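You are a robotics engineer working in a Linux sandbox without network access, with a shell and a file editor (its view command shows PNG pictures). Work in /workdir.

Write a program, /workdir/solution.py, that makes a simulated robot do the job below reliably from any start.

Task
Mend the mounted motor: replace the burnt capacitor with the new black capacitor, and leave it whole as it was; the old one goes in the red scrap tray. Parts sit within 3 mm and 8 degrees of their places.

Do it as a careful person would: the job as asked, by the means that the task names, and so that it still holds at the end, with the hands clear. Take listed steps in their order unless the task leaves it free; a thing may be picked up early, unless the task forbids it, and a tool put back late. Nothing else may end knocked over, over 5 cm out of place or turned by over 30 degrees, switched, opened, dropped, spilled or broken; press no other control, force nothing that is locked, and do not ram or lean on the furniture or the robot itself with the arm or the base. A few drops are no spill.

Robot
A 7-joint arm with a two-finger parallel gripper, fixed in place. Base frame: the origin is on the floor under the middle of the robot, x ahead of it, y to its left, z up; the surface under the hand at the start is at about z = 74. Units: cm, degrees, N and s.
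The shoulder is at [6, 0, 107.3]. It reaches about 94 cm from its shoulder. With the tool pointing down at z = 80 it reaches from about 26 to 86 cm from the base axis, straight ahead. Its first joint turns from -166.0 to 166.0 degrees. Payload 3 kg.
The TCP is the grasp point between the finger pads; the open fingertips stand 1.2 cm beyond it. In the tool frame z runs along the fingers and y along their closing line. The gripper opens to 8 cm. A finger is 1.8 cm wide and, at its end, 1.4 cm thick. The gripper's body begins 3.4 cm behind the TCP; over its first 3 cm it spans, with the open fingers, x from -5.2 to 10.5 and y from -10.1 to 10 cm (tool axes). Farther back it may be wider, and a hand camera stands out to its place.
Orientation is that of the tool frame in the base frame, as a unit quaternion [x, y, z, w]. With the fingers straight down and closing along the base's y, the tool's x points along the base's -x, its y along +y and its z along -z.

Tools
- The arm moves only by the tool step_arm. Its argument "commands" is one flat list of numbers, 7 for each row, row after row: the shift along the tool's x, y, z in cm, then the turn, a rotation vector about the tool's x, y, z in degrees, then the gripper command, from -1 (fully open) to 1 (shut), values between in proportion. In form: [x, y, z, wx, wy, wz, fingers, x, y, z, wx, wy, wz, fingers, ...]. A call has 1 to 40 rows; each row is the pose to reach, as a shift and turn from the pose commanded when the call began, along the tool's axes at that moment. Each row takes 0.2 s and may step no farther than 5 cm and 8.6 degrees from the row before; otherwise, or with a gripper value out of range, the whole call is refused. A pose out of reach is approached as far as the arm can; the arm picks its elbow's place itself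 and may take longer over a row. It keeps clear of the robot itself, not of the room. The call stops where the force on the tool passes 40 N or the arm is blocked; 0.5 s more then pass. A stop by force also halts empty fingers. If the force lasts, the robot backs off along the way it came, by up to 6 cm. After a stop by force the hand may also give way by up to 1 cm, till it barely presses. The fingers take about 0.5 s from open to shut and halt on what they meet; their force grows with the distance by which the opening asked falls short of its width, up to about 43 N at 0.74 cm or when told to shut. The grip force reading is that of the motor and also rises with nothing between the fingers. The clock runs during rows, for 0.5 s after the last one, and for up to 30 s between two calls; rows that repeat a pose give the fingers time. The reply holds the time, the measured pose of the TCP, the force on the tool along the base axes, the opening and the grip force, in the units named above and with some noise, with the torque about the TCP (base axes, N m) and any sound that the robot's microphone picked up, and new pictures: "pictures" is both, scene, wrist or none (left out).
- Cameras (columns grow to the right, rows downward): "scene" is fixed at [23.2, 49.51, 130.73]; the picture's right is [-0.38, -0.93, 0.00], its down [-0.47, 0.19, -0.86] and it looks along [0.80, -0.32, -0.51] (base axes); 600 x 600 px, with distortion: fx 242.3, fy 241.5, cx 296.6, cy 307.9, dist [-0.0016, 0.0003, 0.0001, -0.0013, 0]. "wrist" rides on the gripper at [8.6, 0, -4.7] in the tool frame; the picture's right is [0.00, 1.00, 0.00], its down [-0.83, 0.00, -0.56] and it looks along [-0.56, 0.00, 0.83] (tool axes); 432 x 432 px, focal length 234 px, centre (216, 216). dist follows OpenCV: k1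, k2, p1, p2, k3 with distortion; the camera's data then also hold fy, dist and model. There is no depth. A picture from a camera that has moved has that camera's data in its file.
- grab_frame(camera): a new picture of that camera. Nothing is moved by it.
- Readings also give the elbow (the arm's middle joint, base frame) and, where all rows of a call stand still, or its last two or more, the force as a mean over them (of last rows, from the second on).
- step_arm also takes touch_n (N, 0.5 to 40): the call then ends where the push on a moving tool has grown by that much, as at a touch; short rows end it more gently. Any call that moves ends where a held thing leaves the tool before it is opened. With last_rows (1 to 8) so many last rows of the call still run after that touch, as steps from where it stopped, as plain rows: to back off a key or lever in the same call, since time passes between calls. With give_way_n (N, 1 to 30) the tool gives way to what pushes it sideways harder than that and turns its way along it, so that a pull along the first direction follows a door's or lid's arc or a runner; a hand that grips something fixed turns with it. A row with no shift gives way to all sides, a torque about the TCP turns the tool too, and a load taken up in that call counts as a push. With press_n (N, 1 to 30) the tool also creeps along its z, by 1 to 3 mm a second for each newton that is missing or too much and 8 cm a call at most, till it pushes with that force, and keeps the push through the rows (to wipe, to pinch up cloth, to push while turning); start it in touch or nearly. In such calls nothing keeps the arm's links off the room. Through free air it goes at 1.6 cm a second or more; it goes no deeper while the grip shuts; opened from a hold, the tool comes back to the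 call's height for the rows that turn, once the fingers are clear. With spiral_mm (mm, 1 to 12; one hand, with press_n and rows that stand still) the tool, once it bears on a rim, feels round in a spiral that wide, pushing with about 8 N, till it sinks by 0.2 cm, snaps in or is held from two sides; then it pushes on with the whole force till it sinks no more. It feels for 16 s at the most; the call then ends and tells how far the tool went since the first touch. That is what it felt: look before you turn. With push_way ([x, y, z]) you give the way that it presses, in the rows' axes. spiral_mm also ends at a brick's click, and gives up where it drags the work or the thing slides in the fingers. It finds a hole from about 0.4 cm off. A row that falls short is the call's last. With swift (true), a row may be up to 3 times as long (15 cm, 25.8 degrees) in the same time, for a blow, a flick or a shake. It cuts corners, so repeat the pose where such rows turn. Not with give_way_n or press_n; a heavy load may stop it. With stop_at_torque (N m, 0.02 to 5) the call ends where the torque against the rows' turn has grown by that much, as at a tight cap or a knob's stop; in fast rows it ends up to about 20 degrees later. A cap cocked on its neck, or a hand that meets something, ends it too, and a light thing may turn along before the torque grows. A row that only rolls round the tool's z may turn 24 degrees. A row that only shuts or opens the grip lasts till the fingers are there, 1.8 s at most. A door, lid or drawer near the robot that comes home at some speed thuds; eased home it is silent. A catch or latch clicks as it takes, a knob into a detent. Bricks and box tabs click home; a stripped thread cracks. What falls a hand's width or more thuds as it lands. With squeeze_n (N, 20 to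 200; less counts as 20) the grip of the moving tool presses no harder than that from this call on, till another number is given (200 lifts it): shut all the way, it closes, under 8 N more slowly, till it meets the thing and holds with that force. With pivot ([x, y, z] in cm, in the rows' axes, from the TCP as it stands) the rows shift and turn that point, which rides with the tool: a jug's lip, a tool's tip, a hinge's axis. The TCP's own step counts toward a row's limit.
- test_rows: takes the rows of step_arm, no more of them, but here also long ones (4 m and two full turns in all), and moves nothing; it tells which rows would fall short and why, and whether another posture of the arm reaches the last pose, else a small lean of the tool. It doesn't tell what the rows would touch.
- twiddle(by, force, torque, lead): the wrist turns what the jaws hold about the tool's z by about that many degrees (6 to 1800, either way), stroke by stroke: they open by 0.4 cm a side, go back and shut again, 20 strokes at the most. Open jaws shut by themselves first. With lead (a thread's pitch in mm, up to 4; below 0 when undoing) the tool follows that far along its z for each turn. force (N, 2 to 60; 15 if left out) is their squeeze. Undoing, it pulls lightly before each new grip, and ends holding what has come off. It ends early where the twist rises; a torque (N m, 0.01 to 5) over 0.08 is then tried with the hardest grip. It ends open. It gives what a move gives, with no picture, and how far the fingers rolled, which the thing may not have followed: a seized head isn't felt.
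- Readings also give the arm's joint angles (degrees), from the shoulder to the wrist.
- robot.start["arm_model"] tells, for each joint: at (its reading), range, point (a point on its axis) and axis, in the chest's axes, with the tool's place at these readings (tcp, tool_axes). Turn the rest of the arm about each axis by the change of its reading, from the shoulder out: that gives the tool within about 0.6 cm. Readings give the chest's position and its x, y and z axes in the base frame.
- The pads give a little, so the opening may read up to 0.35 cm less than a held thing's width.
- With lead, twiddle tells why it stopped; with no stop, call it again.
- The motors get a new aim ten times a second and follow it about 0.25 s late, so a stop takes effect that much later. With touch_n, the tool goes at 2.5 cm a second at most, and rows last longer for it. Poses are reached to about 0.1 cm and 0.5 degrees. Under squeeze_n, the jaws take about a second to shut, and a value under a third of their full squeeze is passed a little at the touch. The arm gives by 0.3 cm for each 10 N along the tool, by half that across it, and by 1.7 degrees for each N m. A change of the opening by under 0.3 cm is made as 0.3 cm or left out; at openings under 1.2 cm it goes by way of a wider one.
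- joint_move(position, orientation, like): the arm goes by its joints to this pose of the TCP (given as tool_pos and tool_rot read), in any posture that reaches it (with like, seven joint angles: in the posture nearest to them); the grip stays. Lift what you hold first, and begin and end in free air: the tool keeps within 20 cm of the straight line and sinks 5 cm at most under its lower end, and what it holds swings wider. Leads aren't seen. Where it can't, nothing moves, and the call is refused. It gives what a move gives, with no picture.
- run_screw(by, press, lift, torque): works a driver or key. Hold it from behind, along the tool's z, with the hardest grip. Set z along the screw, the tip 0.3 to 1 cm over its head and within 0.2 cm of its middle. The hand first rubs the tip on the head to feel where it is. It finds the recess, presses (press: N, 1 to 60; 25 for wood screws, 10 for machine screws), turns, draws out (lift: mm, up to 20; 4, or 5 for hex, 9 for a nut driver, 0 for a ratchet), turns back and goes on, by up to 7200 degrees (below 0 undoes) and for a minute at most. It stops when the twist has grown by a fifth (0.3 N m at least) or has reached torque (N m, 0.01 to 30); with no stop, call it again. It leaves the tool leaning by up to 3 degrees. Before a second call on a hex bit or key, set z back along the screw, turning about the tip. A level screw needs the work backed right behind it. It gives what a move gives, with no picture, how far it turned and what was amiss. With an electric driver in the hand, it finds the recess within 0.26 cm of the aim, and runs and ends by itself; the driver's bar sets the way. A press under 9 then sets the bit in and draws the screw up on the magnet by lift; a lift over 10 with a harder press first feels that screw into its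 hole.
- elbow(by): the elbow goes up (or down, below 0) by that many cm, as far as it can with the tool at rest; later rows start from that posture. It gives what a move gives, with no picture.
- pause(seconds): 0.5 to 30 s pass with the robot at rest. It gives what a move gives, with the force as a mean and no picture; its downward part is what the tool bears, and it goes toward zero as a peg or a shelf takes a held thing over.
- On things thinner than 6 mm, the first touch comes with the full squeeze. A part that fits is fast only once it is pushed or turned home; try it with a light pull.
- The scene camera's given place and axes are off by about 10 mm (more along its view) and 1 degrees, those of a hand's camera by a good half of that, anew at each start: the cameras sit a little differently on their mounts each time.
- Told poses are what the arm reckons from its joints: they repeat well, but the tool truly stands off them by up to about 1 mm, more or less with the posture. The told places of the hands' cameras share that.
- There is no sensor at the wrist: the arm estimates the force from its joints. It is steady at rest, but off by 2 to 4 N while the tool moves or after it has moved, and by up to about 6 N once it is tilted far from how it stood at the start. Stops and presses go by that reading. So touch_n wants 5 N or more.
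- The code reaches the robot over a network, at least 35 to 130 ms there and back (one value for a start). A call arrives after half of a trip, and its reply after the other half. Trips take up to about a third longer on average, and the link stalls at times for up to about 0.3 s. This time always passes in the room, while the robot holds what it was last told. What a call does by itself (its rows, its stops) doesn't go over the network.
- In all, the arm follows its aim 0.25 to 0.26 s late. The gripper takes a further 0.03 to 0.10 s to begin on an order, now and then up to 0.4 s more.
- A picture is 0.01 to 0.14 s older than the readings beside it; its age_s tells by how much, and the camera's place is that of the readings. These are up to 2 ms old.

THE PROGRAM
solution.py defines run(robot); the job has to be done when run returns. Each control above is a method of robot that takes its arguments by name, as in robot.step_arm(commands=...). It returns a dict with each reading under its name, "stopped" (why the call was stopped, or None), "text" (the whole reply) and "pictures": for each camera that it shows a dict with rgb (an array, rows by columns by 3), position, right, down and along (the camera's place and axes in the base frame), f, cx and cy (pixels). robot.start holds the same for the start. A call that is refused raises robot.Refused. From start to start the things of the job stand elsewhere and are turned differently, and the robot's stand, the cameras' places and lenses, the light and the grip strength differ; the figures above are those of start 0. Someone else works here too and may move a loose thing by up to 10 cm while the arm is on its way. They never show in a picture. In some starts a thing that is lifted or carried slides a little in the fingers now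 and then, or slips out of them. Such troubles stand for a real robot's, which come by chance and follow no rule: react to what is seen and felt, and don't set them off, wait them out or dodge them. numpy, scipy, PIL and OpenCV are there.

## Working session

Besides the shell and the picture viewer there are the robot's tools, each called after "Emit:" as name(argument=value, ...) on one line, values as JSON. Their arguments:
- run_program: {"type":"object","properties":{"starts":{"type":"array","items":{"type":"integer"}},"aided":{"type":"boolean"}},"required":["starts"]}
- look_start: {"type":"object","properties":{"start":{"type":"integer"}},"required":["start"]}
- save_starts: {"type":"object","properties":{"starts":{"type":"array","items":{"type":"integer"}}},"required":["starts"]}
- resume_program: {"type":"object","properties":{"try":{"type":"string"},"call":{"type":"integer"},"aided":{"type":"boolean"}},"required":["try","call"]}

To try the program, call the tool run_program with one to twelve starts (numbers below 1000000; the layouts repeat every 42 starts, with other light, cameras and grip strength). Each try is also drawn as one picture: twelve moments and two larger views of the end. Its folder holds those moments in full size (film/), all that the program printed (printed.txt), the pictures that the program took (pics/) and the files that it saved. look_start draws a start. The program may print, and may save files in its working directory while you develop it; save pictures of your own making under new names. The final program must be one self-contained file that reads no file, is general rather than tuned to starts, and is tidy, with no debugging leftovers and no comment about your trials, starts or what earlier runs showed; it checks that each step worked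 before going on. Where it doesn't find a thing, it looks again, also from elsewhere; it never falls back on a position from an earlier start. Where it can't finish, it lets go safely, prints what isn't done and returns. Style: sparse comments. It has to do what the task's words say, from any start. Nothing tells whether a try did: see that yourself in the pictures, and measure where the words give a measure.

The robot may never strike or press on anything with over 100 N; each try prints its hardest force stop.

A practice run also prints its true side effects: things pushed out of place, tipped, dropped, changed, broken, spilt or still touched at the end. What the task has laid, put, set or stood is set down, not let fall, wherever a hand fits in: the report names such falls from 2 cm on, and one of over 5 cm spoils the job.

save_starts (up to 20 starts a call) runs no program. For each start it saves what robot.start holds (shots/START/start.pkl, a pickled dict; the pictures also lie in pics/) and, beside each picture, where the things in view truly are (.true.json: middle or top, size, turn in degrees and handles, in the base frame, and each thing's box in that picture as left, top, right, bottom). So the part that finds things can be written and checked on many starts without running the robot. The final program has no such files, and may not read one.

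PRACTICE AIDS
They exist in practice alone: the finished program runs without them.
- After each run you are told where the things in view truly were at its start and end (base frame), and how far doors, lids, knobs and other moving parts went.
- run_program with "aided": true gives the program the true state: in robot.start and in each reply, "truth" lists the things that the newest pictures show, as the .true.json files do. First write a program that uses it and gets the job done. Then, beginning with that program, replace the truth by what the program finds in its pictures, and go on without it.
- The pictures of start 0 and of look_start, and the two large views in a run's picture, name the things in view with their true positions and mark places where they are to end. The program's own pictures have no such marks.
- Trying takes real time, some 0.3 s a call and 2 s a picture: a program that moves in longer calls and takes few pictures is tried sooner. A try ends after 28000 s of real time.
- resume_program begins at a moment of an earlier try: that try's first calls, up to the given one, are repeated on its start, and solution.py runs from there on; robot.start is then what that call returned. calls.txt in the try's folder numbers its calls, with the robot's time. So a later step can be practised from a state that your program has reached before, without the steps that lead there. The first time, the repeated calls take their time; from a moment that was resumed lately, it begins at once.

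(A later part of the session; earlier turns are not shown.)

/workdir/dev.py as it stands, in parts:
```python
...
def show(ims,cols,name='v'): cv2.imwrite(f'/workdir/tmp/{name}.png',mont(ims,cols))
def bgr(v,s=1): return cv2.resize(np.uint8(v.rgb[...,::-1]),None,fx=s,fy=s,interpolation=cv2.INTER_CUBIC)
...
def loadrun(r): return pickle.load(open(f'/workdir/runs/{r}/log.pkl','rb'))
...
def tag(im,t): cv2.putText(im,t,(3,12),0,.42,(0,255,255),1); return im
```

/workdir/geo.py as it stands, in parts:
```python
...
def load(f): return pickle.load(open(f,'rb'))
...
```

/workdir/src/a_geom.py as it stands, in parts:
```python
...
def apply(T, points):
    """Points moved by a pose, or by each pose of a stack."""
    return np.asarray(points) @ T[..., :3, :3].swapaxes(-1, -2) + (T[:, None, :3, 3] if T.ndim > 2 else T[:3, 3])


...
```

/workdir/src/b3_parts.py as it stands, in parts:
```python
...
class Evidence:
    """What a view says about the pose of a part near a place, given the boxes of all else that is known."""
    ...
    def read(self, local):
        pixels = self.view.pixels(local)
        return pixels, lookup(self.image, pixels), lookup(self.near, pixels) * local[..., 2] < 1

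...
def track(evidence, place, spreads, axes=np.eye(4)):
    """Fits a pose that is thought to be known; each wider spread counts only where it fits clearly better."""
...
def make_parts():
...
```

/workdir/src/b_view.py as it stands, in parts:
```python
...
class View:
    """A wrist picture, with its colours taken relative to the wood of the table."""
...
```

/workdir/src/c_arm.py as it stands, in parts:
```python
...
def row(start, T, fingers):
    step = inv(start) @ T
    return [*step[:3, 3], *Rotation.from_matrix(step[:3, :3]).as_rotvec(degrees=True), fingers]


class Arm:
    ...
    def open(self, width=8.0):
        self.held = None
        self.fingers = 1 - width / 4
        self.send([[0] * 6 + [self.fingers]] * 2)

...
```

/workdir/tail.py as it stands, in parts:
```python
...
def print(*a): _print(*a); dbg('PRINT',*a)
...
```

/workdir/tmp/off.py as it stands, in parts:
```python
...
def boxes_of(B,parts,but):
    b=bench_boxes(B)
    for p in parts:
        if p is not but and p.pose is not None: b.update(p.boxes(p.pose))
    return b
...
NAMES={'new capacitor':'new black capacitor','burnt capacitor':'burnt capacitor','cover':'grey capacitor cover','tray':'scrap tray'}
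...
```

View /workdir/tmp/v.png

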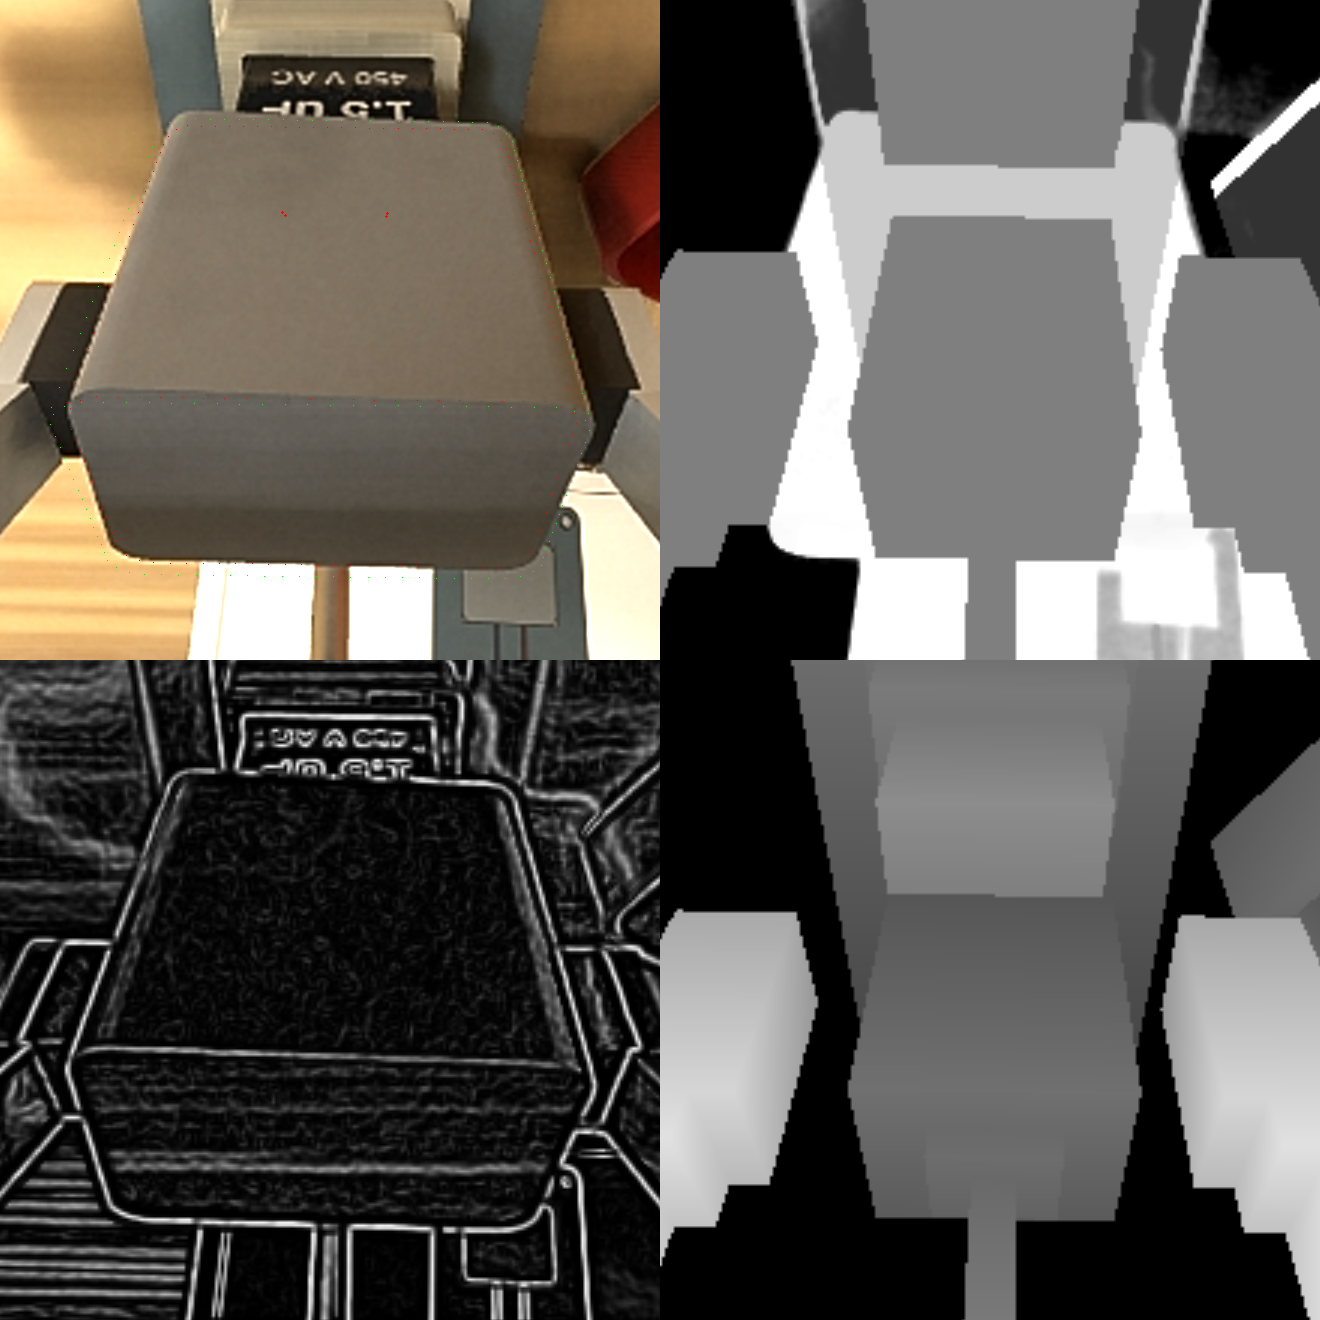

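```bash
cd /workdir && cat > tmp/s13.py <<'E'
exec(open('/workdir/tmp/off.py').read())
part_i=int(sys.argv[1]); 
runs=[os.path.basename(os.path.dirname(f)) for f in sorted(glob.glob('/workdir/runs/02[03]_*/log.pkl'))]
SP={'old':[[0.4, 0, 0.4, 0, 0, 0], [0.5, 0, 0.5, 0, 10, 0]],
    'yaw':[[0.4, 0.1, 0.4, 4, 0, 0], [0.5, 0.1, 0.5, 2, 10, 0]],
    'yr':[[0.4, 0.1, 0.4, 4, 0, 3], [0.5, 0.1, 0.5, 2, 10, 1]]}
out=[]
for r in runs[part_i::2]:
    d=loadrun(r); B=d['B']; parts=make_parts()
    for k,e in enumerate(d['log']):
        if e['grasp'] is None: continue
        v=View(e['pic'],e['w'],d['mount']); T=v.tool@inv(e['grasp'])
        for p in parts: p.pose=e['poses'][p.name]
        cand=[(norm(np.array(e['truth'][NAMES[p.name]]['centre'])-T[:3,3]),i) for i,p in enumerate(parts[:3]) if p.pose is None and NAMES[p.name] in e['truth'] and e['truth'][NAMES[p.name]]['_n']==k]
        if not cand: continue
        p=parts[min(cand)[1]]; t=e['truth'][NAMES[p.name]]
        ev=[Evidence(v,p,T[:3,3],boxes_of(B,parts,p))]
        line=f"{r} {k} {p.name[:5]}"; row=[]
        for name,trust in (('old',p.trust),('old',0),('yaw',0),('yr',0)):
            keep=p.trust
            if not p.pins: p.trust=trust
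            s,F=track(ev,T,SP[name],v.tool); p.trust=keep
            c=apply(F,[0,0,-p.pins/2]); dd=inv(B)[:3,:3]@(c-t['centre'])
            tilt=np.degrees(np.arccos(np.clip(F[2,2],-1,1)))-t.get('tilt',0)
            yaw=(np.degrees(np.arctan2(F[1,1],F[0,1]))-t['yaw']+90)%180-90
            line+=' | %.2f (%5.2f %5.2f %5.2f) t%5.1f y%5.1f'%(s,*dd,tilt,yaw); row.append([s,*dd,tilt,yaw])
        print(line,flush=True); out.append((p.name,row))
pickle.dump(out,open(f'/workdir/tmp/s13_{part_i}.pkl','wb'))
E
(python tmp/s13.py 0 > tmp/o0.txt 2>&1 & python tmp/s13.py 1 > tmp/o1.txt 2>&1; wait); cat tmp/o0.txt tmp/o1.txt | grep cover | sed 's/_start/ /' | cut -c1-200
```

```text
020 0 20 cover | 0.75 ( 0.07 -0.08  0.00) t  0.0 y -0.0 | 0.75 ( 0.07 -0.08  0.00) t  0.0 y -0.0 | 0.92 ( 0.10 -0.05 -0.02) t  0.0 y  0.1 | 0.93 ( 0.10 -0.05 -0.02) t  0.0 y  0.1
020 0 49 cover | 0.59 ( 0.07 -0.04  0.01) t  0.0 y -0.3 | 0.59 ( 0.07 -0.04  0.01) t  0.0 y -0.3 | 0.89 ( 0.18  0.01 -0.02) t  0.0 y  0.4 | 0.91 ( 0.18  0.03 -0.02) t  0.0 y  1.0
020 0 50 cover | 0.50 ( 0.05 -0.06  0.10) t -0.6 y  0.2 | 0.50 ( 0.05 -0.06  0.09) t -0.7 y  0.2 | 0.70 ( 0.19 -0.02  0.06) t -1.0 y  0.5 | 0.70 ( 0.19 -0.02  0.06) t -1.0 y  0.4
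020 19 18 cover | 0.69 ( 0.11 -0.13 -0.11) t  0.0 y -0.3 | 0.68 ( 0.11 -0.13 -0.11) t  0.0 y -0.3 | 1.15 (-0.03 -0.06 -0.05) t  0.0 y  0.5 | 1.15 (-0.03 -0.06 -0.05) t  0.0 y  0.5
020 19 34 cover | 0.70 ( 0.11 -0.08 -0.07) t  0.0 y  0.1 | 0.70 ( 0.11 -0.08 -0.07) t  0.0 y  0.1 | 1.19 ( 0.02 -0.03 -0.04) t  0.0 y  0.8 | 1.19 ( 0.02 -0.03 -0.04) t  0.0 y  0.8
020 19 35 cover | 0.59 ( 0.06 -0.13 -0.06) t  0.0 y -0.3 | 0.59 ( 0.06 -0.13 -0.06) t  0.0 y -0.3 | 1.17 ( 0.05 -0.08 -0.05) t  0.0 y -0.2 | 1.17 ( 0.05 -0.08 -0.05) t  0.0 y -0.2
020 4 19 cover | 0.86 ( 0.19 -0.04 -0.10) t  0.0 y -0.2 | 0.86 ( 0.18 -0.04 -0.10) t  0.0 y -0.2 | 1.22 ( 0.20  0.00 -0.10) t  0.0 y  0.3 | 1.24 ( 0.21  0.00 -0.11) t  0.0 y -0.0
020 4 35 cover | 0.48 ( 0.31 -0.05 -0.09) t -1.0 y  1.0 | 0.49 ( 0.31 -0.05 -0.09) t -1.0 y  1.0 | 0.99 ( 0.19  0.01 -0.04) t -1.0 y  0.3 | 1.06 ( 0.19  0.02 -0.03) t -1.0 y  0.7
020 4 36 cover | 0.39 ( 0.32 -0.04 -0.13) t -1.0 y  1.0 | 0.39 ( 0.33 -0.04 -0.13) t -1.0 y  1.0 | 1.01 ( 0.21  0.01 -0.07) t -1.0 y -0.5 | 1.07 ( 0.22  0.02 -0.07) t -1.0 y -0.3
023 1 32 cover | 0.91 ( 0.09 -0.05  0.03) t  0.0 y  0.2 | 0.91 ( 0.09 -0.05  0.04) t  0.0 y  0.2 | 1.38 ( 0.13  0.04  0.02) t  0.0 y -0.9 | 1.49 ( 0.13  0.06  0.03) t  0.0 y  0.0
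023 1 50 cover | 0.52 ( 0.44 -0.06 -0.10) t  0.0 y -0.0 | 0.52 ( 0.43 -0.06 -0.10) t  0.0 y -0.0 | 1.02 ( 0.22  0.00 -0.04) t  0.0 y -1.2 | 1.09 ( 0.23  0.01 -0.04) t  0.0 y -0.9
023 1 51 cover | 0.41 ( 0.37 -0.04 -0.04) t -1.0 y  0.6 | 0.41 ( 0.37 -0.04 -0.04) t -1.0 y  0.6 | 1.00 ( 0.16  0.03  0.02) t -1.0 y -0.3 | 1.06 ( 0.16  0.03  0.02) t -1.0 y  0.0
023 15 19 cover | 0.85 ( 0.13 -0.12 -0.09) t -1.0 y  0.7 | 0.85 ( 0.12 -0.12 -0.09) t -1.0 y  0.7 | 1.18 ( 0.11 -0.10 -0.07) t -0.6 y  0.2 | 1.19 ( 0.11 -0.09 -0.07) t -0.5 y  0.5
023 15 38 cover | 0.86 ( 0.10 -0.05 -0.12) t -1.0 y  0.6 | 0.86 ( 0.10 -0.05 -0.11) t -1.0 y  0.6 | 1.09 ( 0.11 -0.08 -0.12) t -1.0 y  0.7 | 1.10 ( 0.11 -0.08 -0.12) t -1.0 y  0.5
023 15 39 cover | 0.73 ( 0.07 -0.01 -0.02) t  0.0 y  0.1 | 0.73 ( 0.07 -0.01 -0.01) t  0.0 y  0.1 | 0.91 ( 0.12 -0.04 -0.03) t  0.0 y  0.3 | 0.92 ( 0.12 -0.04 -0.04) t  0.0 y  0.1
023 18 23 cover | 0.63 ( 0.08  0.17 -0.05) t  0.0 y -0.1 | 0.63 ( 0.08  0.17 -0.05) t  0.0 y -0.1 | 1.19 ( 0.14  0.09 -0.07) t  0.0 y  0.7 | 1.22 ( 0.14  0.08 -0.06) t  0.0 y  0.2
023 18 39 cover | 0.83 ( 0.41  0.06 -0.09) t -0.1 y -0.1 | 0.83 ( 0.41  0.06 -0.09) t -0.1 y -0.1 | 1.10 ( 0.15  0.13 -0.01) t -1.0 y -0.4 | 1.10 ( 0.15  0.13 -0.01) t -1.0 y -0.3
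023 18 40 cover | 0.62 ( 0.43  0.00 -0.15) t -1.0 y -0.1 | 0.62 ( 0.43  0.00 -0.15) t -1.0 y -0.1 | 1.02 ( 0.20  0.08 -0.06) t -1.0 y -0.5 | 0.90 ( 0.23  0.08 -0.07) t -1.0 y  0.5
023 5 18 cover | 0.72 ( 0.12 -0.00  0.05) t -1.0 y -0.1 | 0.72 ( 0.11 -0.00  0.05) t -1.0 y -0.1 | 1.11 ( 0.21  0.04  0.01) t -1.0 y -0.8 | 1.13 ( 0.21  0.05  0.01) t -1.0 y -0.5
023 5 37 cover | 0.96 ( 0.13 -0.06 -0.02) t  0.0 y -0.1 | 0.96 ( 0.13 -0.06 -0.02) t  0.0 y -0.1 | 1.05 ( 0.15 -0.03 -0.03) t  0.0 y  0.6 | 1.07 ( 0.15 -0.04 -0.02) t  0.0 y  0.4
023 5 38 cover | 0.93 ( 0.17 -0.02 -0.03) t -1.0 y -0.1 | 0.93 ( 0.17 -0.02 -0.03) t -1.0 y -0.1 | 0.97 ( 0.19 -0.00 -0.03) t -1.0 y  0.6 | 1.00 ( 0.18 -0.00 -0.03) t -1.0 y  0.1
020 1 16 cover | 1.18 ( 0.38 -0.09  0.05) t  0.0 y  0.1 | 1.18 ( 0.38 -0.09  0.05) t  0.0 y  0.1 | 1.50 ( 0.16 -0.01  0.12) t  0.0 y  0.4 | 1.49 ( 0.16 -0.01  0.12) t  0.0 y  0.4
020 26 19 cover | 1.20 (-0.04 -0.02  0.08) t  0.0 y  0.0 | 1.20 (-0.04 -0.02  0.08) t  0.0 y  0.0 | 1.60 ( 0.05  0.04  0.05) t  0.0 y -0.9 | 1.60 ( 0.05  0.04  0.05) t  0.0 y -0.4
020 26 45 cover | 0.85 ( 0.04 -0.01  0.00) t -1.0 y -0.1 | 0.85 ( 0.04 -0.01  0.00) t -1.0 y -0.1 | 0.88 ( 0.04 -0.02 -0.00) t -1.0 y -0.4 | 0.91 ( 0.04 -0.03  0.00) t -1.0 y -0.8
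020 26 46 cover | 0.84 ( 0.00 -0.03  0.02) t  0.0 y -0.1 | 0.84 ( 0.00 -0.03  0.02) t  0.0 y -0.1 | 0.89 (-0.00 -0.04  0.02) t  0.0 y  0.1 | 0.90 (-0.01 -0.05  0.03) t  0.0 y -0.2
020 6 25 cover | 1.11 ( 0.04 -0.01 -0.13) t  0.0 y  0.2 | 1.11 ( 0.04 -0.01 -0.13) t  0.0 y  0.2 | 1.12 ( 0.04 -0.02 -0.13) t  0.0 y -0.2 | 1.14 ( 0.04 -0.02 -0.14) t  0.0 y  0.1
020 6 41 cover | 0.78 ( 0.06  0.05 -0.08) t  0.0 y -0.1 | 0.78 ( 0.06  0.05 -0.08) t  0.0 y -0.1 | 1.03 ( 0.07  0.03 -0.07) t  0.0 y  0.4 | 1.04 ( 0.07  0.03 -0.07) t  0.0 y  0.3
020 6 42 cover | 0.63 ( 0.06  0.03 -0.05) t -1.0 y -0.1 | 0.63 ( 0.06  0.03 -0.05) t -1.0 y -0.1 | 0.91 ( 0.06 -0.00 -0.05) t -1.0 y  0.0 | 0.91 ( 0.06 -0.00 -0.05) t -1.0 y -0.0
023 12 26 cover | 1.13 ( 0.11  0.02 -0.04) t  0.0 y  0.1 | 1.13 ( 0.11  0.02 -0.04) t  0.0 y  0.1 | 1.37 ( 0.10 -0.02 -0.04) t  0.0 y  0.3 | 1.37 ( 0.10 -0.03 -0.04) t  0.0 y -0.3
023 12 29 cover | 1.12 ( 0.03 -0.06 -0.03) t  0.0 y -0.1 | 1.12 ( 0.03 -0.06 -0.03) t  0.0 y -0.1 | 1.17 ( 0.03 -0.03 -0.03) t  0.0 y -0.1 | 1.17 ( 0.03 -0.03 -0.03) t  0.0 y  0.2
023 12 48 cover | 0.83 (-0.02  0.07 -0.00) t  0.0 y -0.4 | 0.83 (-0.02  0.07 -0.00) t  0.0 y -0.4 | 1.14 ( 0.03  0.03 -0.02) t  0.0 y  0.4 | 1.14 ( 0.03  0.03 -0.02) t  0.0 y  0.4
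023 12 49 cover | 0.72 (-0.10  0.06 -0.01) t -1.0 y  0.1 | 0.72 (-0.10  0.06 -0.01) t -1.0 y  0.1 | 0.86 ( 0.03  0.03 -0.06) t -1.0 y  0.7 | 0.86 ( 0.03  0.03 -0.06) t -1.0 y  0.8
023 16 19 cover | 0.77 ( 0.10  0.10 -0.15) t  0.0 y -0.2 | 0.78 ( 0.10  0.10 -0.15) t  0.0 y -0.2 | 1.11 ( 0.11  0.13 -0.14) t  0.0 y -0.3 | 1.11 ( 0.11  0.13 -0.14) t  0.0 y -0.2
023 16 38 cover | 0.46 ( 0.38  0.06 -0.23) t  0.0 y  2.0 | 0.47 ( 0.39  0.06 -0.23) t  0.0 y  2.0 | 0.96 ( 0.14  0.12 -0.12) t  0.0 y -0.7 | 0.96 ( 0.14  0.12 -0.12) t  0.0 y -0.3
023 16 39 cover | 0.55 ( 0.44  0.05 -0.23) t  0.0 y  2.5 | 0.55 ( 0.44  0.05 -0.23) t  0.0 y  2.5 | 1.09 ( 0.19  0.12 -0.12) t  0.0 y  0.2 | 1.09 ( 0.19  0.12 -0.12) t  0.0 y  0.2
023 16 40 cover | 0.43 ( 0.36  0.04 -0.26) t  0.0 y  2.5 | 0.43 ( 0.36  0.04 -0.26) t  0.0 y  2.5 | 1.06 ( 0.10  0.11 -0.16) t  0.0 y -0.2 | 1.06 ( 0.10  0.11 -0.16) t  0.0 y -0.1
023 16 41 cover | 0.27 ( 0.43  0.05 -0.25) t -3.0 y  0.9 | 0.27 ( 0.43  0.05 -0.25) t -3.0 y  0.9 | 0.75 ( 0.18  0.10 -0.17) t -3.0 y -1.0 | 0.76 ( 0.19  0.11 -0.17) t -3.0 y -0.6
023 16 42 cover | 0.35 ( 0.21  0.06 -0.91) t  2.4 y  0.6 | 0.35 ( 0.21  0.06 -0.91) t  2.4 y  0.6 | 0.52 ( 0.09  0.09 -0.09) t -2.8 y -0.1 | 0.54 ( 0.10  0.09 -0.10) t -3.1 y -0.7
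023 16 43 cover | 0.54 ( 0.42  0.00 -0.96) t -6.8 y -0.1 | 0.53 ( 0.57  0.00 -1.10) t-10.3 y -0.1 | 1.00 ( 0.16  0.07 -0.16) t  0.1 y -0.1 | 0.45 ( 0.26  0.07 -0.06) t -7.8 y  3.8
023 16 44 cover | 0.16 ( 0.88 -0.06 -0.76) t-12.1 y -0.7 | 0.39 (-0.15 -0.05 -0.14) t -1.1 y -0.7 | 0.86 ( 0.20  0.01 -0.14) t -0.8 y -1.9 | 0.98 ( 0.19  0.04 -0.14) t -0.8 y -0.2
023 16 45 cover | 0.32 ( 0.44 -0.05 -1.07) t-13.9 y  0.1 | 0.32 ( 0.44 -0.05 -1.07) t-13.9 y  0.1 | 0.86 ( 0.17  0.03 -0.14) t -0.4 y  0.1 | 0.35 ( 0.45 -0.03 -1.08) t-13.3 y -1.6
023 16 57 cover | 0.88 ( 0.11  0.17 -0.15) t  0.0 y  0.0 | 0.88 ( 0.10  0.17 -0.15) t  0.0 y  0.0 | 1.06 ( 0.13  0.14 -0.15) t  0.0 y  0.0 | 1.09 ( 0.13  0.14 -0.15) t  0.0 y  0.4
023 16 58 cover | 0.74 ( 0.07  0.13 -0.14) t  0.0 y -0.5 | 0.74 ( 0.07  0.13 -0.14) t  0.0 y -0.5 | 0.95 ( 0.10  0.09 -0.15) t  0.0 y -0.5 | 0.96 ( 0.10  0.10 -0.15) t  0.0 y -0.2
023 3 19 cover | 0.41 (-0.15  0.18 -0.01) t -2.0 y  0.1 | 0.41 (-0.15  0.18 -0.01) t -2.0 y  0.1 | 0.81 (-0.10  0.08  0.00) t -0.3 y -0.1 | 0.81 (-0.11  0.08  0.00) t -0.3 y -0.2
023 3 32 cover | 1.25 (-0.07  0.03  0.09) t  0.0 y -0.1 | 1.25 (-0.07  0.03  0.09) t  0.0 y -0.1 | 1.48 (-0.04  0.03  0.10) t  0.0 y  0.1 | 1.53 (-0.06  0.03  0.10) t  0.6 y  0.0
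023 3 51 cover | 0.94 (-0.07  0.04  0.04) t  0.0 y  0.1 | 0.94 (-0.07  0.04  0.04) t  0.0 y  0.1 | 0.97 (-0.07  0.03  0.04) t  0.0 y  0.2 | 1.01 (-0.06  0.04  0.04) t  0.0 y  0.5
023 3 52 cover | 0.95 (-0.04  0.04  0.01) t  0.0 y -0.4 | 0.95 (-0.04  0.04  0.01) t  0.0 y -0.4 | 0.99 (-0.04  0.03  0.01) t  0.0 y -0.3 | 1.02 (-0.04  0.04  0.01) t  0.0 y -0.3
023 9 18 cover | 1.25 ( 0.32 -0.06 -0.05) t  0.0 y -0.2 | 1.24 ( 0.32 -0.06 -0.05) t  0.2 y -0.2 | 1.50 ( 0.08  0.03  0.03) t  0.0 y -0.3 | 1.50 ( 0.08  0.04  0.03) t  0.0 y  0.1
023 9 34 cover | 1.02 ( 0.01  0.02  0.01) t  0.0 y  0.4 | 1.02 ( 0.01  0.02  0.01) t  0.0 y  0.4 | 1.09 ( 0.02  0.03  0.00) t  0.0 y  0.4 | 1.09 ( 0.03  0.03  0.00) t  0.0 y  0.2
023 9 35 cover | 0.83 ( 0.01 -0.02  0.02) t  0.0 y -0.1 | 0.83 ( 0.01 -0.02  0.02) t  0.0 y -0.1 | 0.92 ( 0.02 -0.01  0.02) t  0.0 y -0.1 | 0.93 ( 0.02 -0.01  0.02) t  0.0 y -0.3
```

```bash
cd /workdir && python - <<'E'
import pickle,numpy as np
np.set_printoptions(suppress=True,precision=2,linewidth=150)
o=pickle.load(open('tmp/s13_0.pkl','rb'))+pickle.load(open('tmp/s13_1.pkl','rb'))
for n in ('new capacitor','burnt capacitor','cover'):
    a=np.array([r for m,r in o if m==n]); print(n,len(a))
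    for i,v in enumerate(('old','old0','yaw','yr')):
        print(' ',v,'score med/min',np.median(a[:,i,0]).round(2),a[:,i,0].min().round(2),'mean',a[:,i,1:].mean(0),'med|e|',np.median(abs(a[:,i,1:]),0),'max',abs(a[:,i,1:]).max(0))
E
cat tmp/o0.txt tmp/o1.txt | grep -v cover | awk -F'|' '{split($4,a," "); if (a[1]<1.0) print}' | sed 's/_start/ /' | cut -c1-200
```

```text
new capacitor 76
  old score med/min 1.51 0.34 mean [ 0.08  0.   -0.02 -0.61 -0.11] med|e| [0.12 0.04 0.06 1.   0.18] max [ 0.42  0.22  0.4  15.    0.97]
  old0 score med/min 1.51 0.34 mean [ 0.08  0.   -0.02 -0.61 -0.11] med|e| [0.12 0.04 0.06 1.   0.18] max [ 0.42  0.22  0.4  15.    0.97]
  yaw score med/min 1.8 0.49 mean [ 0.06  0.02 -0.03 -0.52  0.2 ] med|e| [0.1  0.05 0.05 1.   0.39] max [ 0.4   0.31  0.24  6.92 11.37]
  yr score med/min 1.81 0.49 mean [ 0.06  0.01 -0.03 -0.3   0.09] med|e| [0.1  0.05 0.06 0.94 0.49] max [0.4  0.14 0.24 4.36 7.59]
burnt capacitor 14
  old score med/min 1.02 0.85 mean [ 0.13 -0.02 -0.02 -0.25  0.04] med|e| [0.12 0.06 0.05 0.12 0.25] max [0.33 0.25 0.22 2.23 0.45]
  old0 score med/min 1.02 0.85 mean [ 0.13 -0.02 -0.02 -0.25  0.04] med|e| [0.12 0.06 0.05 0.12 0.25] max [0.33 0.25 0.22 2.23 0.45]
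  yaw score med/min 1.26 0.96 mean [ 0.09  0.    0.   -0.22 -0.01] med|e| [0.09 0.02 0.06 0.12 0.29] max [0.26 0.14 0.2  1.77 1.88]
  yr score med/min 1.26 0.84 mean [ 0.09  0.01 -0.   -0.09  0.19] med|e| [0.09 0.03 0.05 0.1  0.52] max [0.26 0.15 0.19 1.02 1.89]
cover 50
  old score med/min 0.74 0.16 mean [ 0.16 -0.   -0.13 -0.94  0.19] med|e| [0.11 0.05 0.07 0.   0.14] max [ 0.88  0.18  1.07 13.93  2.54]
  old0 score med/min 0.74 0.27 mean [ 0.15 -0.   -0.12 -0.79  0.19] med|e| [0.11 0.05 0.07 0.   0.14] max [ 0.57  0.18  1.1  13.93  2.54]
  yaw score med/min 1.03 0.52 mean [ 0.1   0.02 -0.05 -0.39 -0.05] med|e| [0.11 0.03 0.05 0.   0.35] max [0.22 0.14 0.17 3.   1.89]
  yr score med/min 1.07 0.35 mean [ 0.11  0.02 -0.06 -0.8   0.09] med|e| [0.11 0.04 0.05 0.   0.3 ] max [ 0.45  0.14  1.08 13.35  3.76]
020 0 25 burnt | 0.89 ( 0.18 -0.05  0.02) t -2.2 y -0.1 | 0.89 ( 0.18 -0.05  0.02) t -2.2 y -0.1 | 0.97 ( 0.10 -0.04  0.04) t -1.8 y -0.2 | 0.84 ( 0.12 -0.04  0.04) t  0.1 y -0.1
020 0 39 new c | 0.37 ( 0.12  0.05 -0.16) t -0.8 y -0.3 | 0.37 ( 0.12  0.05 -0.16) t -0.8 y -0.3 | 0.57 ( 0.11  0.07 -0.24) t -1.9 y  0.5 | 0.57 ( 0.11  0.06 -0.24) t -2.1 y  0.4
020 0 40 new c | 0.35 ( 0.12  0.07 -0.17) t -0.2 y -0.3 | 0.35 ( 0.12  0.07 -0.17) t -0.2 y -0.3 | 0.49 ( 0.11  0.08 -0.22) t -1.2 y  0.4 | 0.49 ( 0.09  0.08 -0.21) t -2.0 y  0.1
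023 1 43 new c | 0.34 ( 0.24  0.22  0.40) t-15.0 y  0.1 | 0.34 ( 0.24  0.22  0.40) t-15.0 y  0.1 | 0.90 ( 0.11  0.31  0.06) t -6.9 y 11.4 | 1.33 (-0.10  0.11  0.15) t -0.5 y  7.6
020 6 30 burnt | 0.90 ( 0.15  0.04 -0.10) t -0.3 y  0.3 | 0.90 ( 0.15  0.04 -0.10) t -0.3 y  0.3 | 0.96 ( 0.14  0.01 -0.10) t -0.3 y  0.1 | 0.93 ( 0.09  0.02 -0.10) t -0.3 y -0.5
```

```bash
cd /workdir && grep -n "" runs/023_start3/calls.txt | awk -F: '{print $0}' | sed -n 68,100p | cut -c1-220; cat > tmp/v1.py <<'E'
exec(open('/workdir/tmp/off.py').read())
ims=[]
for r,ks in (('023_start3',(20,21,22)),):
    d=loadrun(r)
    for k in ks:
        e=d['log'][k]; v=View(e['pic'],e['w'],d['mount'])
        im=bgr(v); ims.append(tag(im,f"{r} {k} w {e['w']}"))
        print(r,k,e['t'],e['w'],e['truth'].get('grey capacitor cover'), v.tool[:3,3])
show(ims,3)
E
python tmp/v1.py
```

```text
68:68 89.3 s step_arm
69:69 92.0 s step_arm
70:70 93.1 s step_arm
71:71 94.5 s step_arm
72:72 95.6 s step_arm
73:73 98.0 s step_arm
74:74 99.5 s elbow
75:75 99.5 s grab_frame
76:76 100.7 s test_rows
77:77 100.7 s test_rows
78:78 102.8 s step_arm
79:79 103.7 s step_arm
80:80 104.7 s step_arm
81:81 104.8 s grab_frame
82:82 106.5 s step_arm
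83:83 106.5 s grab_frame
84:84 109.4 s step_arm
85:85 110.3 s step_arm
86:86 111.3 s step_arm
87:87 112.2 s step_arm
88:88 113.6 s step_arm
89:89 115.4 s step_arm
90:90 115.8 s test_rows
91:91 118.0 s step_arm
92:92 118.1 s grab_frame
93:93 122.0 s step_arm
94:94 124.0 s step_arm
95:95 124.9 s step_arm
96:96 126.2 s step_arm
97:97 127.4 s step_arm
98:98 128.8 s step_arm
99:99 128.9 s grab_frame
100:100 129.6 s test_rows
023_start3 20 128.8 7.99 {'name': 'grey capacitor cover', 'centre': [51.1, 41.0, 82.5], 'size': [5.6, 4.0, 4.7], 'yaw': -90.0, 'tilt': 0, 'foot_top_z': [80.2, 84.9], '_n': 20} [51.083 42.172 84.043]
023_start3 21 131.4 7.99 {'name': 'grey capacitor cover', 'centre': [49.6, 41.2, 87.5], 'size': [5.6, 4.0, 4.7], 'yaw': -102.0, 'tilt': 12, 'foot_top_z': [84.8, 90.2], '_n': 21} [50.148 42.342 88.967]
023_start3 22 134.5 7.99 {'name': 'grey capacitor cover', 'centre': [51.1, 40.4, 87.4], 'size': [5.6, 4.0, 4.7], 'yaw': -48.0, 'tilt': 12, 'foot_top_z': [84.7, 90.1], '_n': 22} [50.51  41.56  88.924]
```

View /workdir/tmp/v.png

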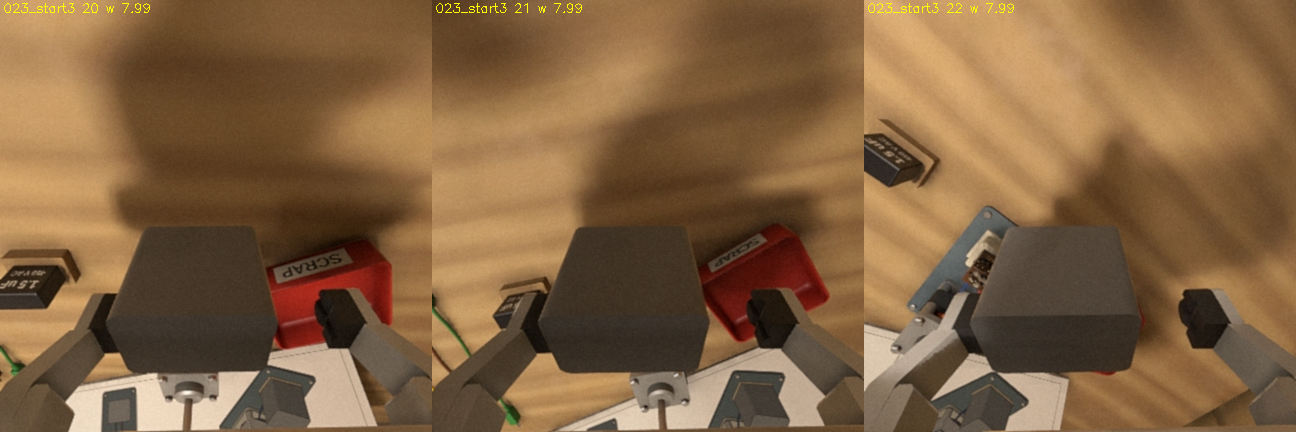

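```bash
cd /workdir && cat > solution.py <<'E'
import numpy as np
def run(robot):
    def look(tag):
        o=robot.grab_frame(camera='wrist')
        t=[x for x in o['truth'] if 'cover' in x['name']]
        print(tag,o['t'],o['tool_pos'],o['gripper_width'],o['finger_force'],o['ft_force'],o['torque'],t and (t[0]['centre'],t[0]['yaw'],t[0].get('tilt')))
    def go(rows,**k):
        r=robot.step_arm(commands=[float(v) for q in rows for v in q],**k)
        if r['stopped'] or r.get('heard'): print('   ',r['stopped'],r.get('heard'))
    g=1-6.59/4
    look('start')
    go([[0]*6+[g]]*2); look('open')
    go([[0,0,-1.2,0,0,0,g]]); look('lift')
    go([[0,0,1.2,0,0,0,g]]); look('down')
    go([[0]*6+[1]]*3); look('shut')
    go([[0]*6+[g]]*2); look('open')
    go([[0,0,-1.2,0,0,0,g]]); look('lift')
    for k in range(8):
        go([[0]*6+[g]]*8); look('wait')
E
```

```text
(no output)
```

Emit:
resume_program(try="023_start3", call=94, aided=true)

```text
start 3: the program crashed; ended at 124 s after 1 calls; force stops 0; side effects: capacitor cover is still touched; picture: runs/024_start3/film.png
truly, at the start (base frame, cm): new black capacitor middle [49.8, 36.3, 75.0], turned 166.0 degrees; grey capacitor cover middle [60.7, 39.0, 77.2], turned -90.0 degrees; scrap tray top [61.4, 51.6, 74.4], turned -67.0 degrees; green plug middle [54.3, 15.1, 74.6], turned 90.0 degrees; brown plug middle [54.3, 10.9, 74.6], turned 90.0 degrees; yellow plug middle [54.3, 6.7, 74.6], turned 90.0 degrees; green lead middle [66.2, 15.1, 74.3]; blue plug middle [54.3, 2.5, 74.6], turned 90.0 degrees; brown lead middle [66.2, 10.9, 74.3]; red scrap tray middle [61.4, 51.6, 75.5], turned -67.0 degrees; yellow lead middle [66.2, 6.6, 74.3]
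truly, at the end (base frame, cm): new black capacitor middle [57.7, 26.7, 76.1], turned 90.0 degrees; grey capacitor cover middle [51.2, 42.1, 76.4], turned -91.0 degrees; burnt capacitor middle [60.7, 39.0, 77.0], turned -90.0 degrees; red scrap tray middle [61.4, 51.6, 75.5], turned -67.0 degrees; green lead middle [66.2, 15.1, 74.3]; leaflet middle [86.5, 40.4, 87.3], turned -71.0 degrees; green plug middle [78.1, 15.1, 74.6], turned 90.0 degrees; brown plug middle [78.1, 10.9, 74.6], turned 90.0 degrees; yellow plug middle [78.1, 6.7, 74.6], turned 90.0 degrees
Traceback (most recent call last):
  File "solution.py", line 11, in run
    look('start')
    ~~~~^^^^^^^^^
  File "solution.py", line 6, in look
    print(tag,o['t'],o['tool_pos'],o['gripper_width'],o['finger_force'],o['ft_force'],o['torque'],t and (t[0]['centre'],t[0]['yaw'],t[0].get('tilt')))
              ~^^^^^
KeyError: 't'
```

```bash
cd /workdir && cat > solution.py <<'E'
import numpy as np
def run(robot):
    S=dict(r=robot.start)
    def look(tag):
        o=robot.grab_frame(camera='wrist'); r=S['r']
        t=[x for x in o['truth'] if 'cover' in x['name']]
        print(tag,r['t'],r['tool_pos'],r['gripper_width'],r['finger_force'],r['ft_force'],t and (t[0]['centre'],t[0]['yaw'],t[0].get('tilt')))
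    def go(rows,**k):
        S['r']=r=robot.step_arm(commands=[float(v) for q in rows for v in q],**k)
        if r['stopped'] or r.get('heard'): print('   ',r['stopped'],r.get('heard'))
    g=1-6.59/4
    look('start')
    go([[0]*6+[g]]*2); look('open')
    go([[0,0,-1.2,0,0,0,g]]); look('lift')
    go([[0,0,1.2,0,0,0,g]]); look('down')
    go([[0]*6+[1]]*3); look('shut')
    go([[0]*6+[g]]*2); look('open')
    go([[0,0,-1.2,0,0,0,g]]); look('lift')
    for k in range(6):
        go([[0]*6+[g]]*10); look('wait')
E
```

```text
(no output)
```

Emit:
resume_program(try="023_start3", call=94, aided=true)

```text
start 3: the program ran to its end; ended at 146 s after 25 calls; force stops 0; side effects: none; picture: runs/025_start3/film.png
truly, at the start (base frame, cm): new black capacitor middle [49.8, 36.3, 75.0], turned 166.0 degrees; grey capacitor cover middle [60.7, 39.0, 77.2], turned -90.0 degrees; scrap tray top [61.4, 51.6, 74.4], turned -67.0 degrees; green plug middle [54.3, 15.1, 74.6], turned 90.0 degrees; brown plug middle [54.3, 10.9, 74.6], turned 90.0 degrees; yellow plug middle [54.3, 6.7, 74.6], turned 90.0 degrees; green lead middle [66.2, 15.1, 74.3]; blue plug middle [54.3, 2.5, 74.6], turned 90.0 degrees; brown lead middle [66.2, 10.9, 74.3]; red scrap tray middle [61.4, 51.6, 75.5], turned -67.0 degrees; yellow lead middle [66.2, 6.6, 74.3]
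truly, at the end (base frame, cm): new black capacitor middle [57.7, 26.7, 76.1], turned 90.0 degrees; grey capacitor cover middle [51.2, 42.0, 76.3], turned -90.0 degrees; burnt capacitor middle [60.7, 39.0, 77.0], turned -90.0 degrees; red scrap tray middle [61.4, 51.6, 75.5], turned -67.0 degrees; leaflet middle [86.5, 40.4, 87.3], turned -71.0 degrees; green plug middle [78.1, 15.1, 74.6], turned 90.0 degrees; brown plug middle [78.1, 10.9, 74.6], turned 90.0 degrees; yellow plug middle [78.1, 6.7, 74.6], turned 90.0 degrees
start 124.0 [51.3, 42.05, 77.95] 5.59 38.0 [-1.4, -1.4, 0.5] ([51.2, 42.1, 76.4], -91.0, 2)
open 125.1 [51.29, 42.06, 77.95] 6.59 0.1 [-1.6, -1.5, 0.1] ([51.2, 41.6, 76.4], -91.0, 2)
lift 125.9 [51.25, 42.03, 79.16] 6.59 0.0 [0.0, -2.0, 0.4] ([51.2, 41.6, 77.6], -91.0, 2)
down 126.7 [51.24, 42.04, 77.94] 6.59 0.1 [-0.5, 0.7, 1.5] ([51.2, 41.6, 76.4], -91.0, 2)
shut 128.1 [51.23, 42.02, 77.95] 5.59 37.8 [-1.1, -1.1, -0.1] ([51.2, 42.0, 76.4], -90.0, 0)
open 129.3 [51.23, 42.03, 77.95] 6.59 0.0 [-1.0, -1.0, -0.1] ([51.2, 42.0, 76.3], -90.0, 0)
lift 130.1 [51.25, 42.04, 79.11] 6.59 0.0 [0.6, -0.7, 1.2] ([51.2, 42.0, 76.3], -90.0, 0)
wait 132.7 [51.27, 42.05, 79.13] 6.59 0.0 [0.7, -0.9, 1.1] ([51.2, 42.0, 76.3], -90.0, 0)
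wait 135.3 [51.27, 42.05, 79.13] 6.59 0.0 [0.7, -0.9, 1.2] ([51.2, 42.0, 76.3], -90.0, 0)
wait 137.9 [51.27, 42.05, 79.13] 6.59 0.1 [0.7, -0.9, 1.2] ([51.2, 42.0, 76.3], -90.0, 0)
wait 140.5 [51.27, 42.05, 79.13] 6.59 0.0 [0.7, -0.9, 1.1] ([51.2, 42.0, 76.3], -90.0, 0)
wait 143.1 [51.27, 42.05, 79.13] 6.59 0.1 [0.7, -0.9, 1.1] ([51.2, 42.0, 76.3], -90.0, 0)
wait 145.7 [51.27, 42.05, 79.13] 6.59 0.0 [0.7, -0.9, 1.1] ([51.2, 42.0, 76.3], -90.0, 0)
```

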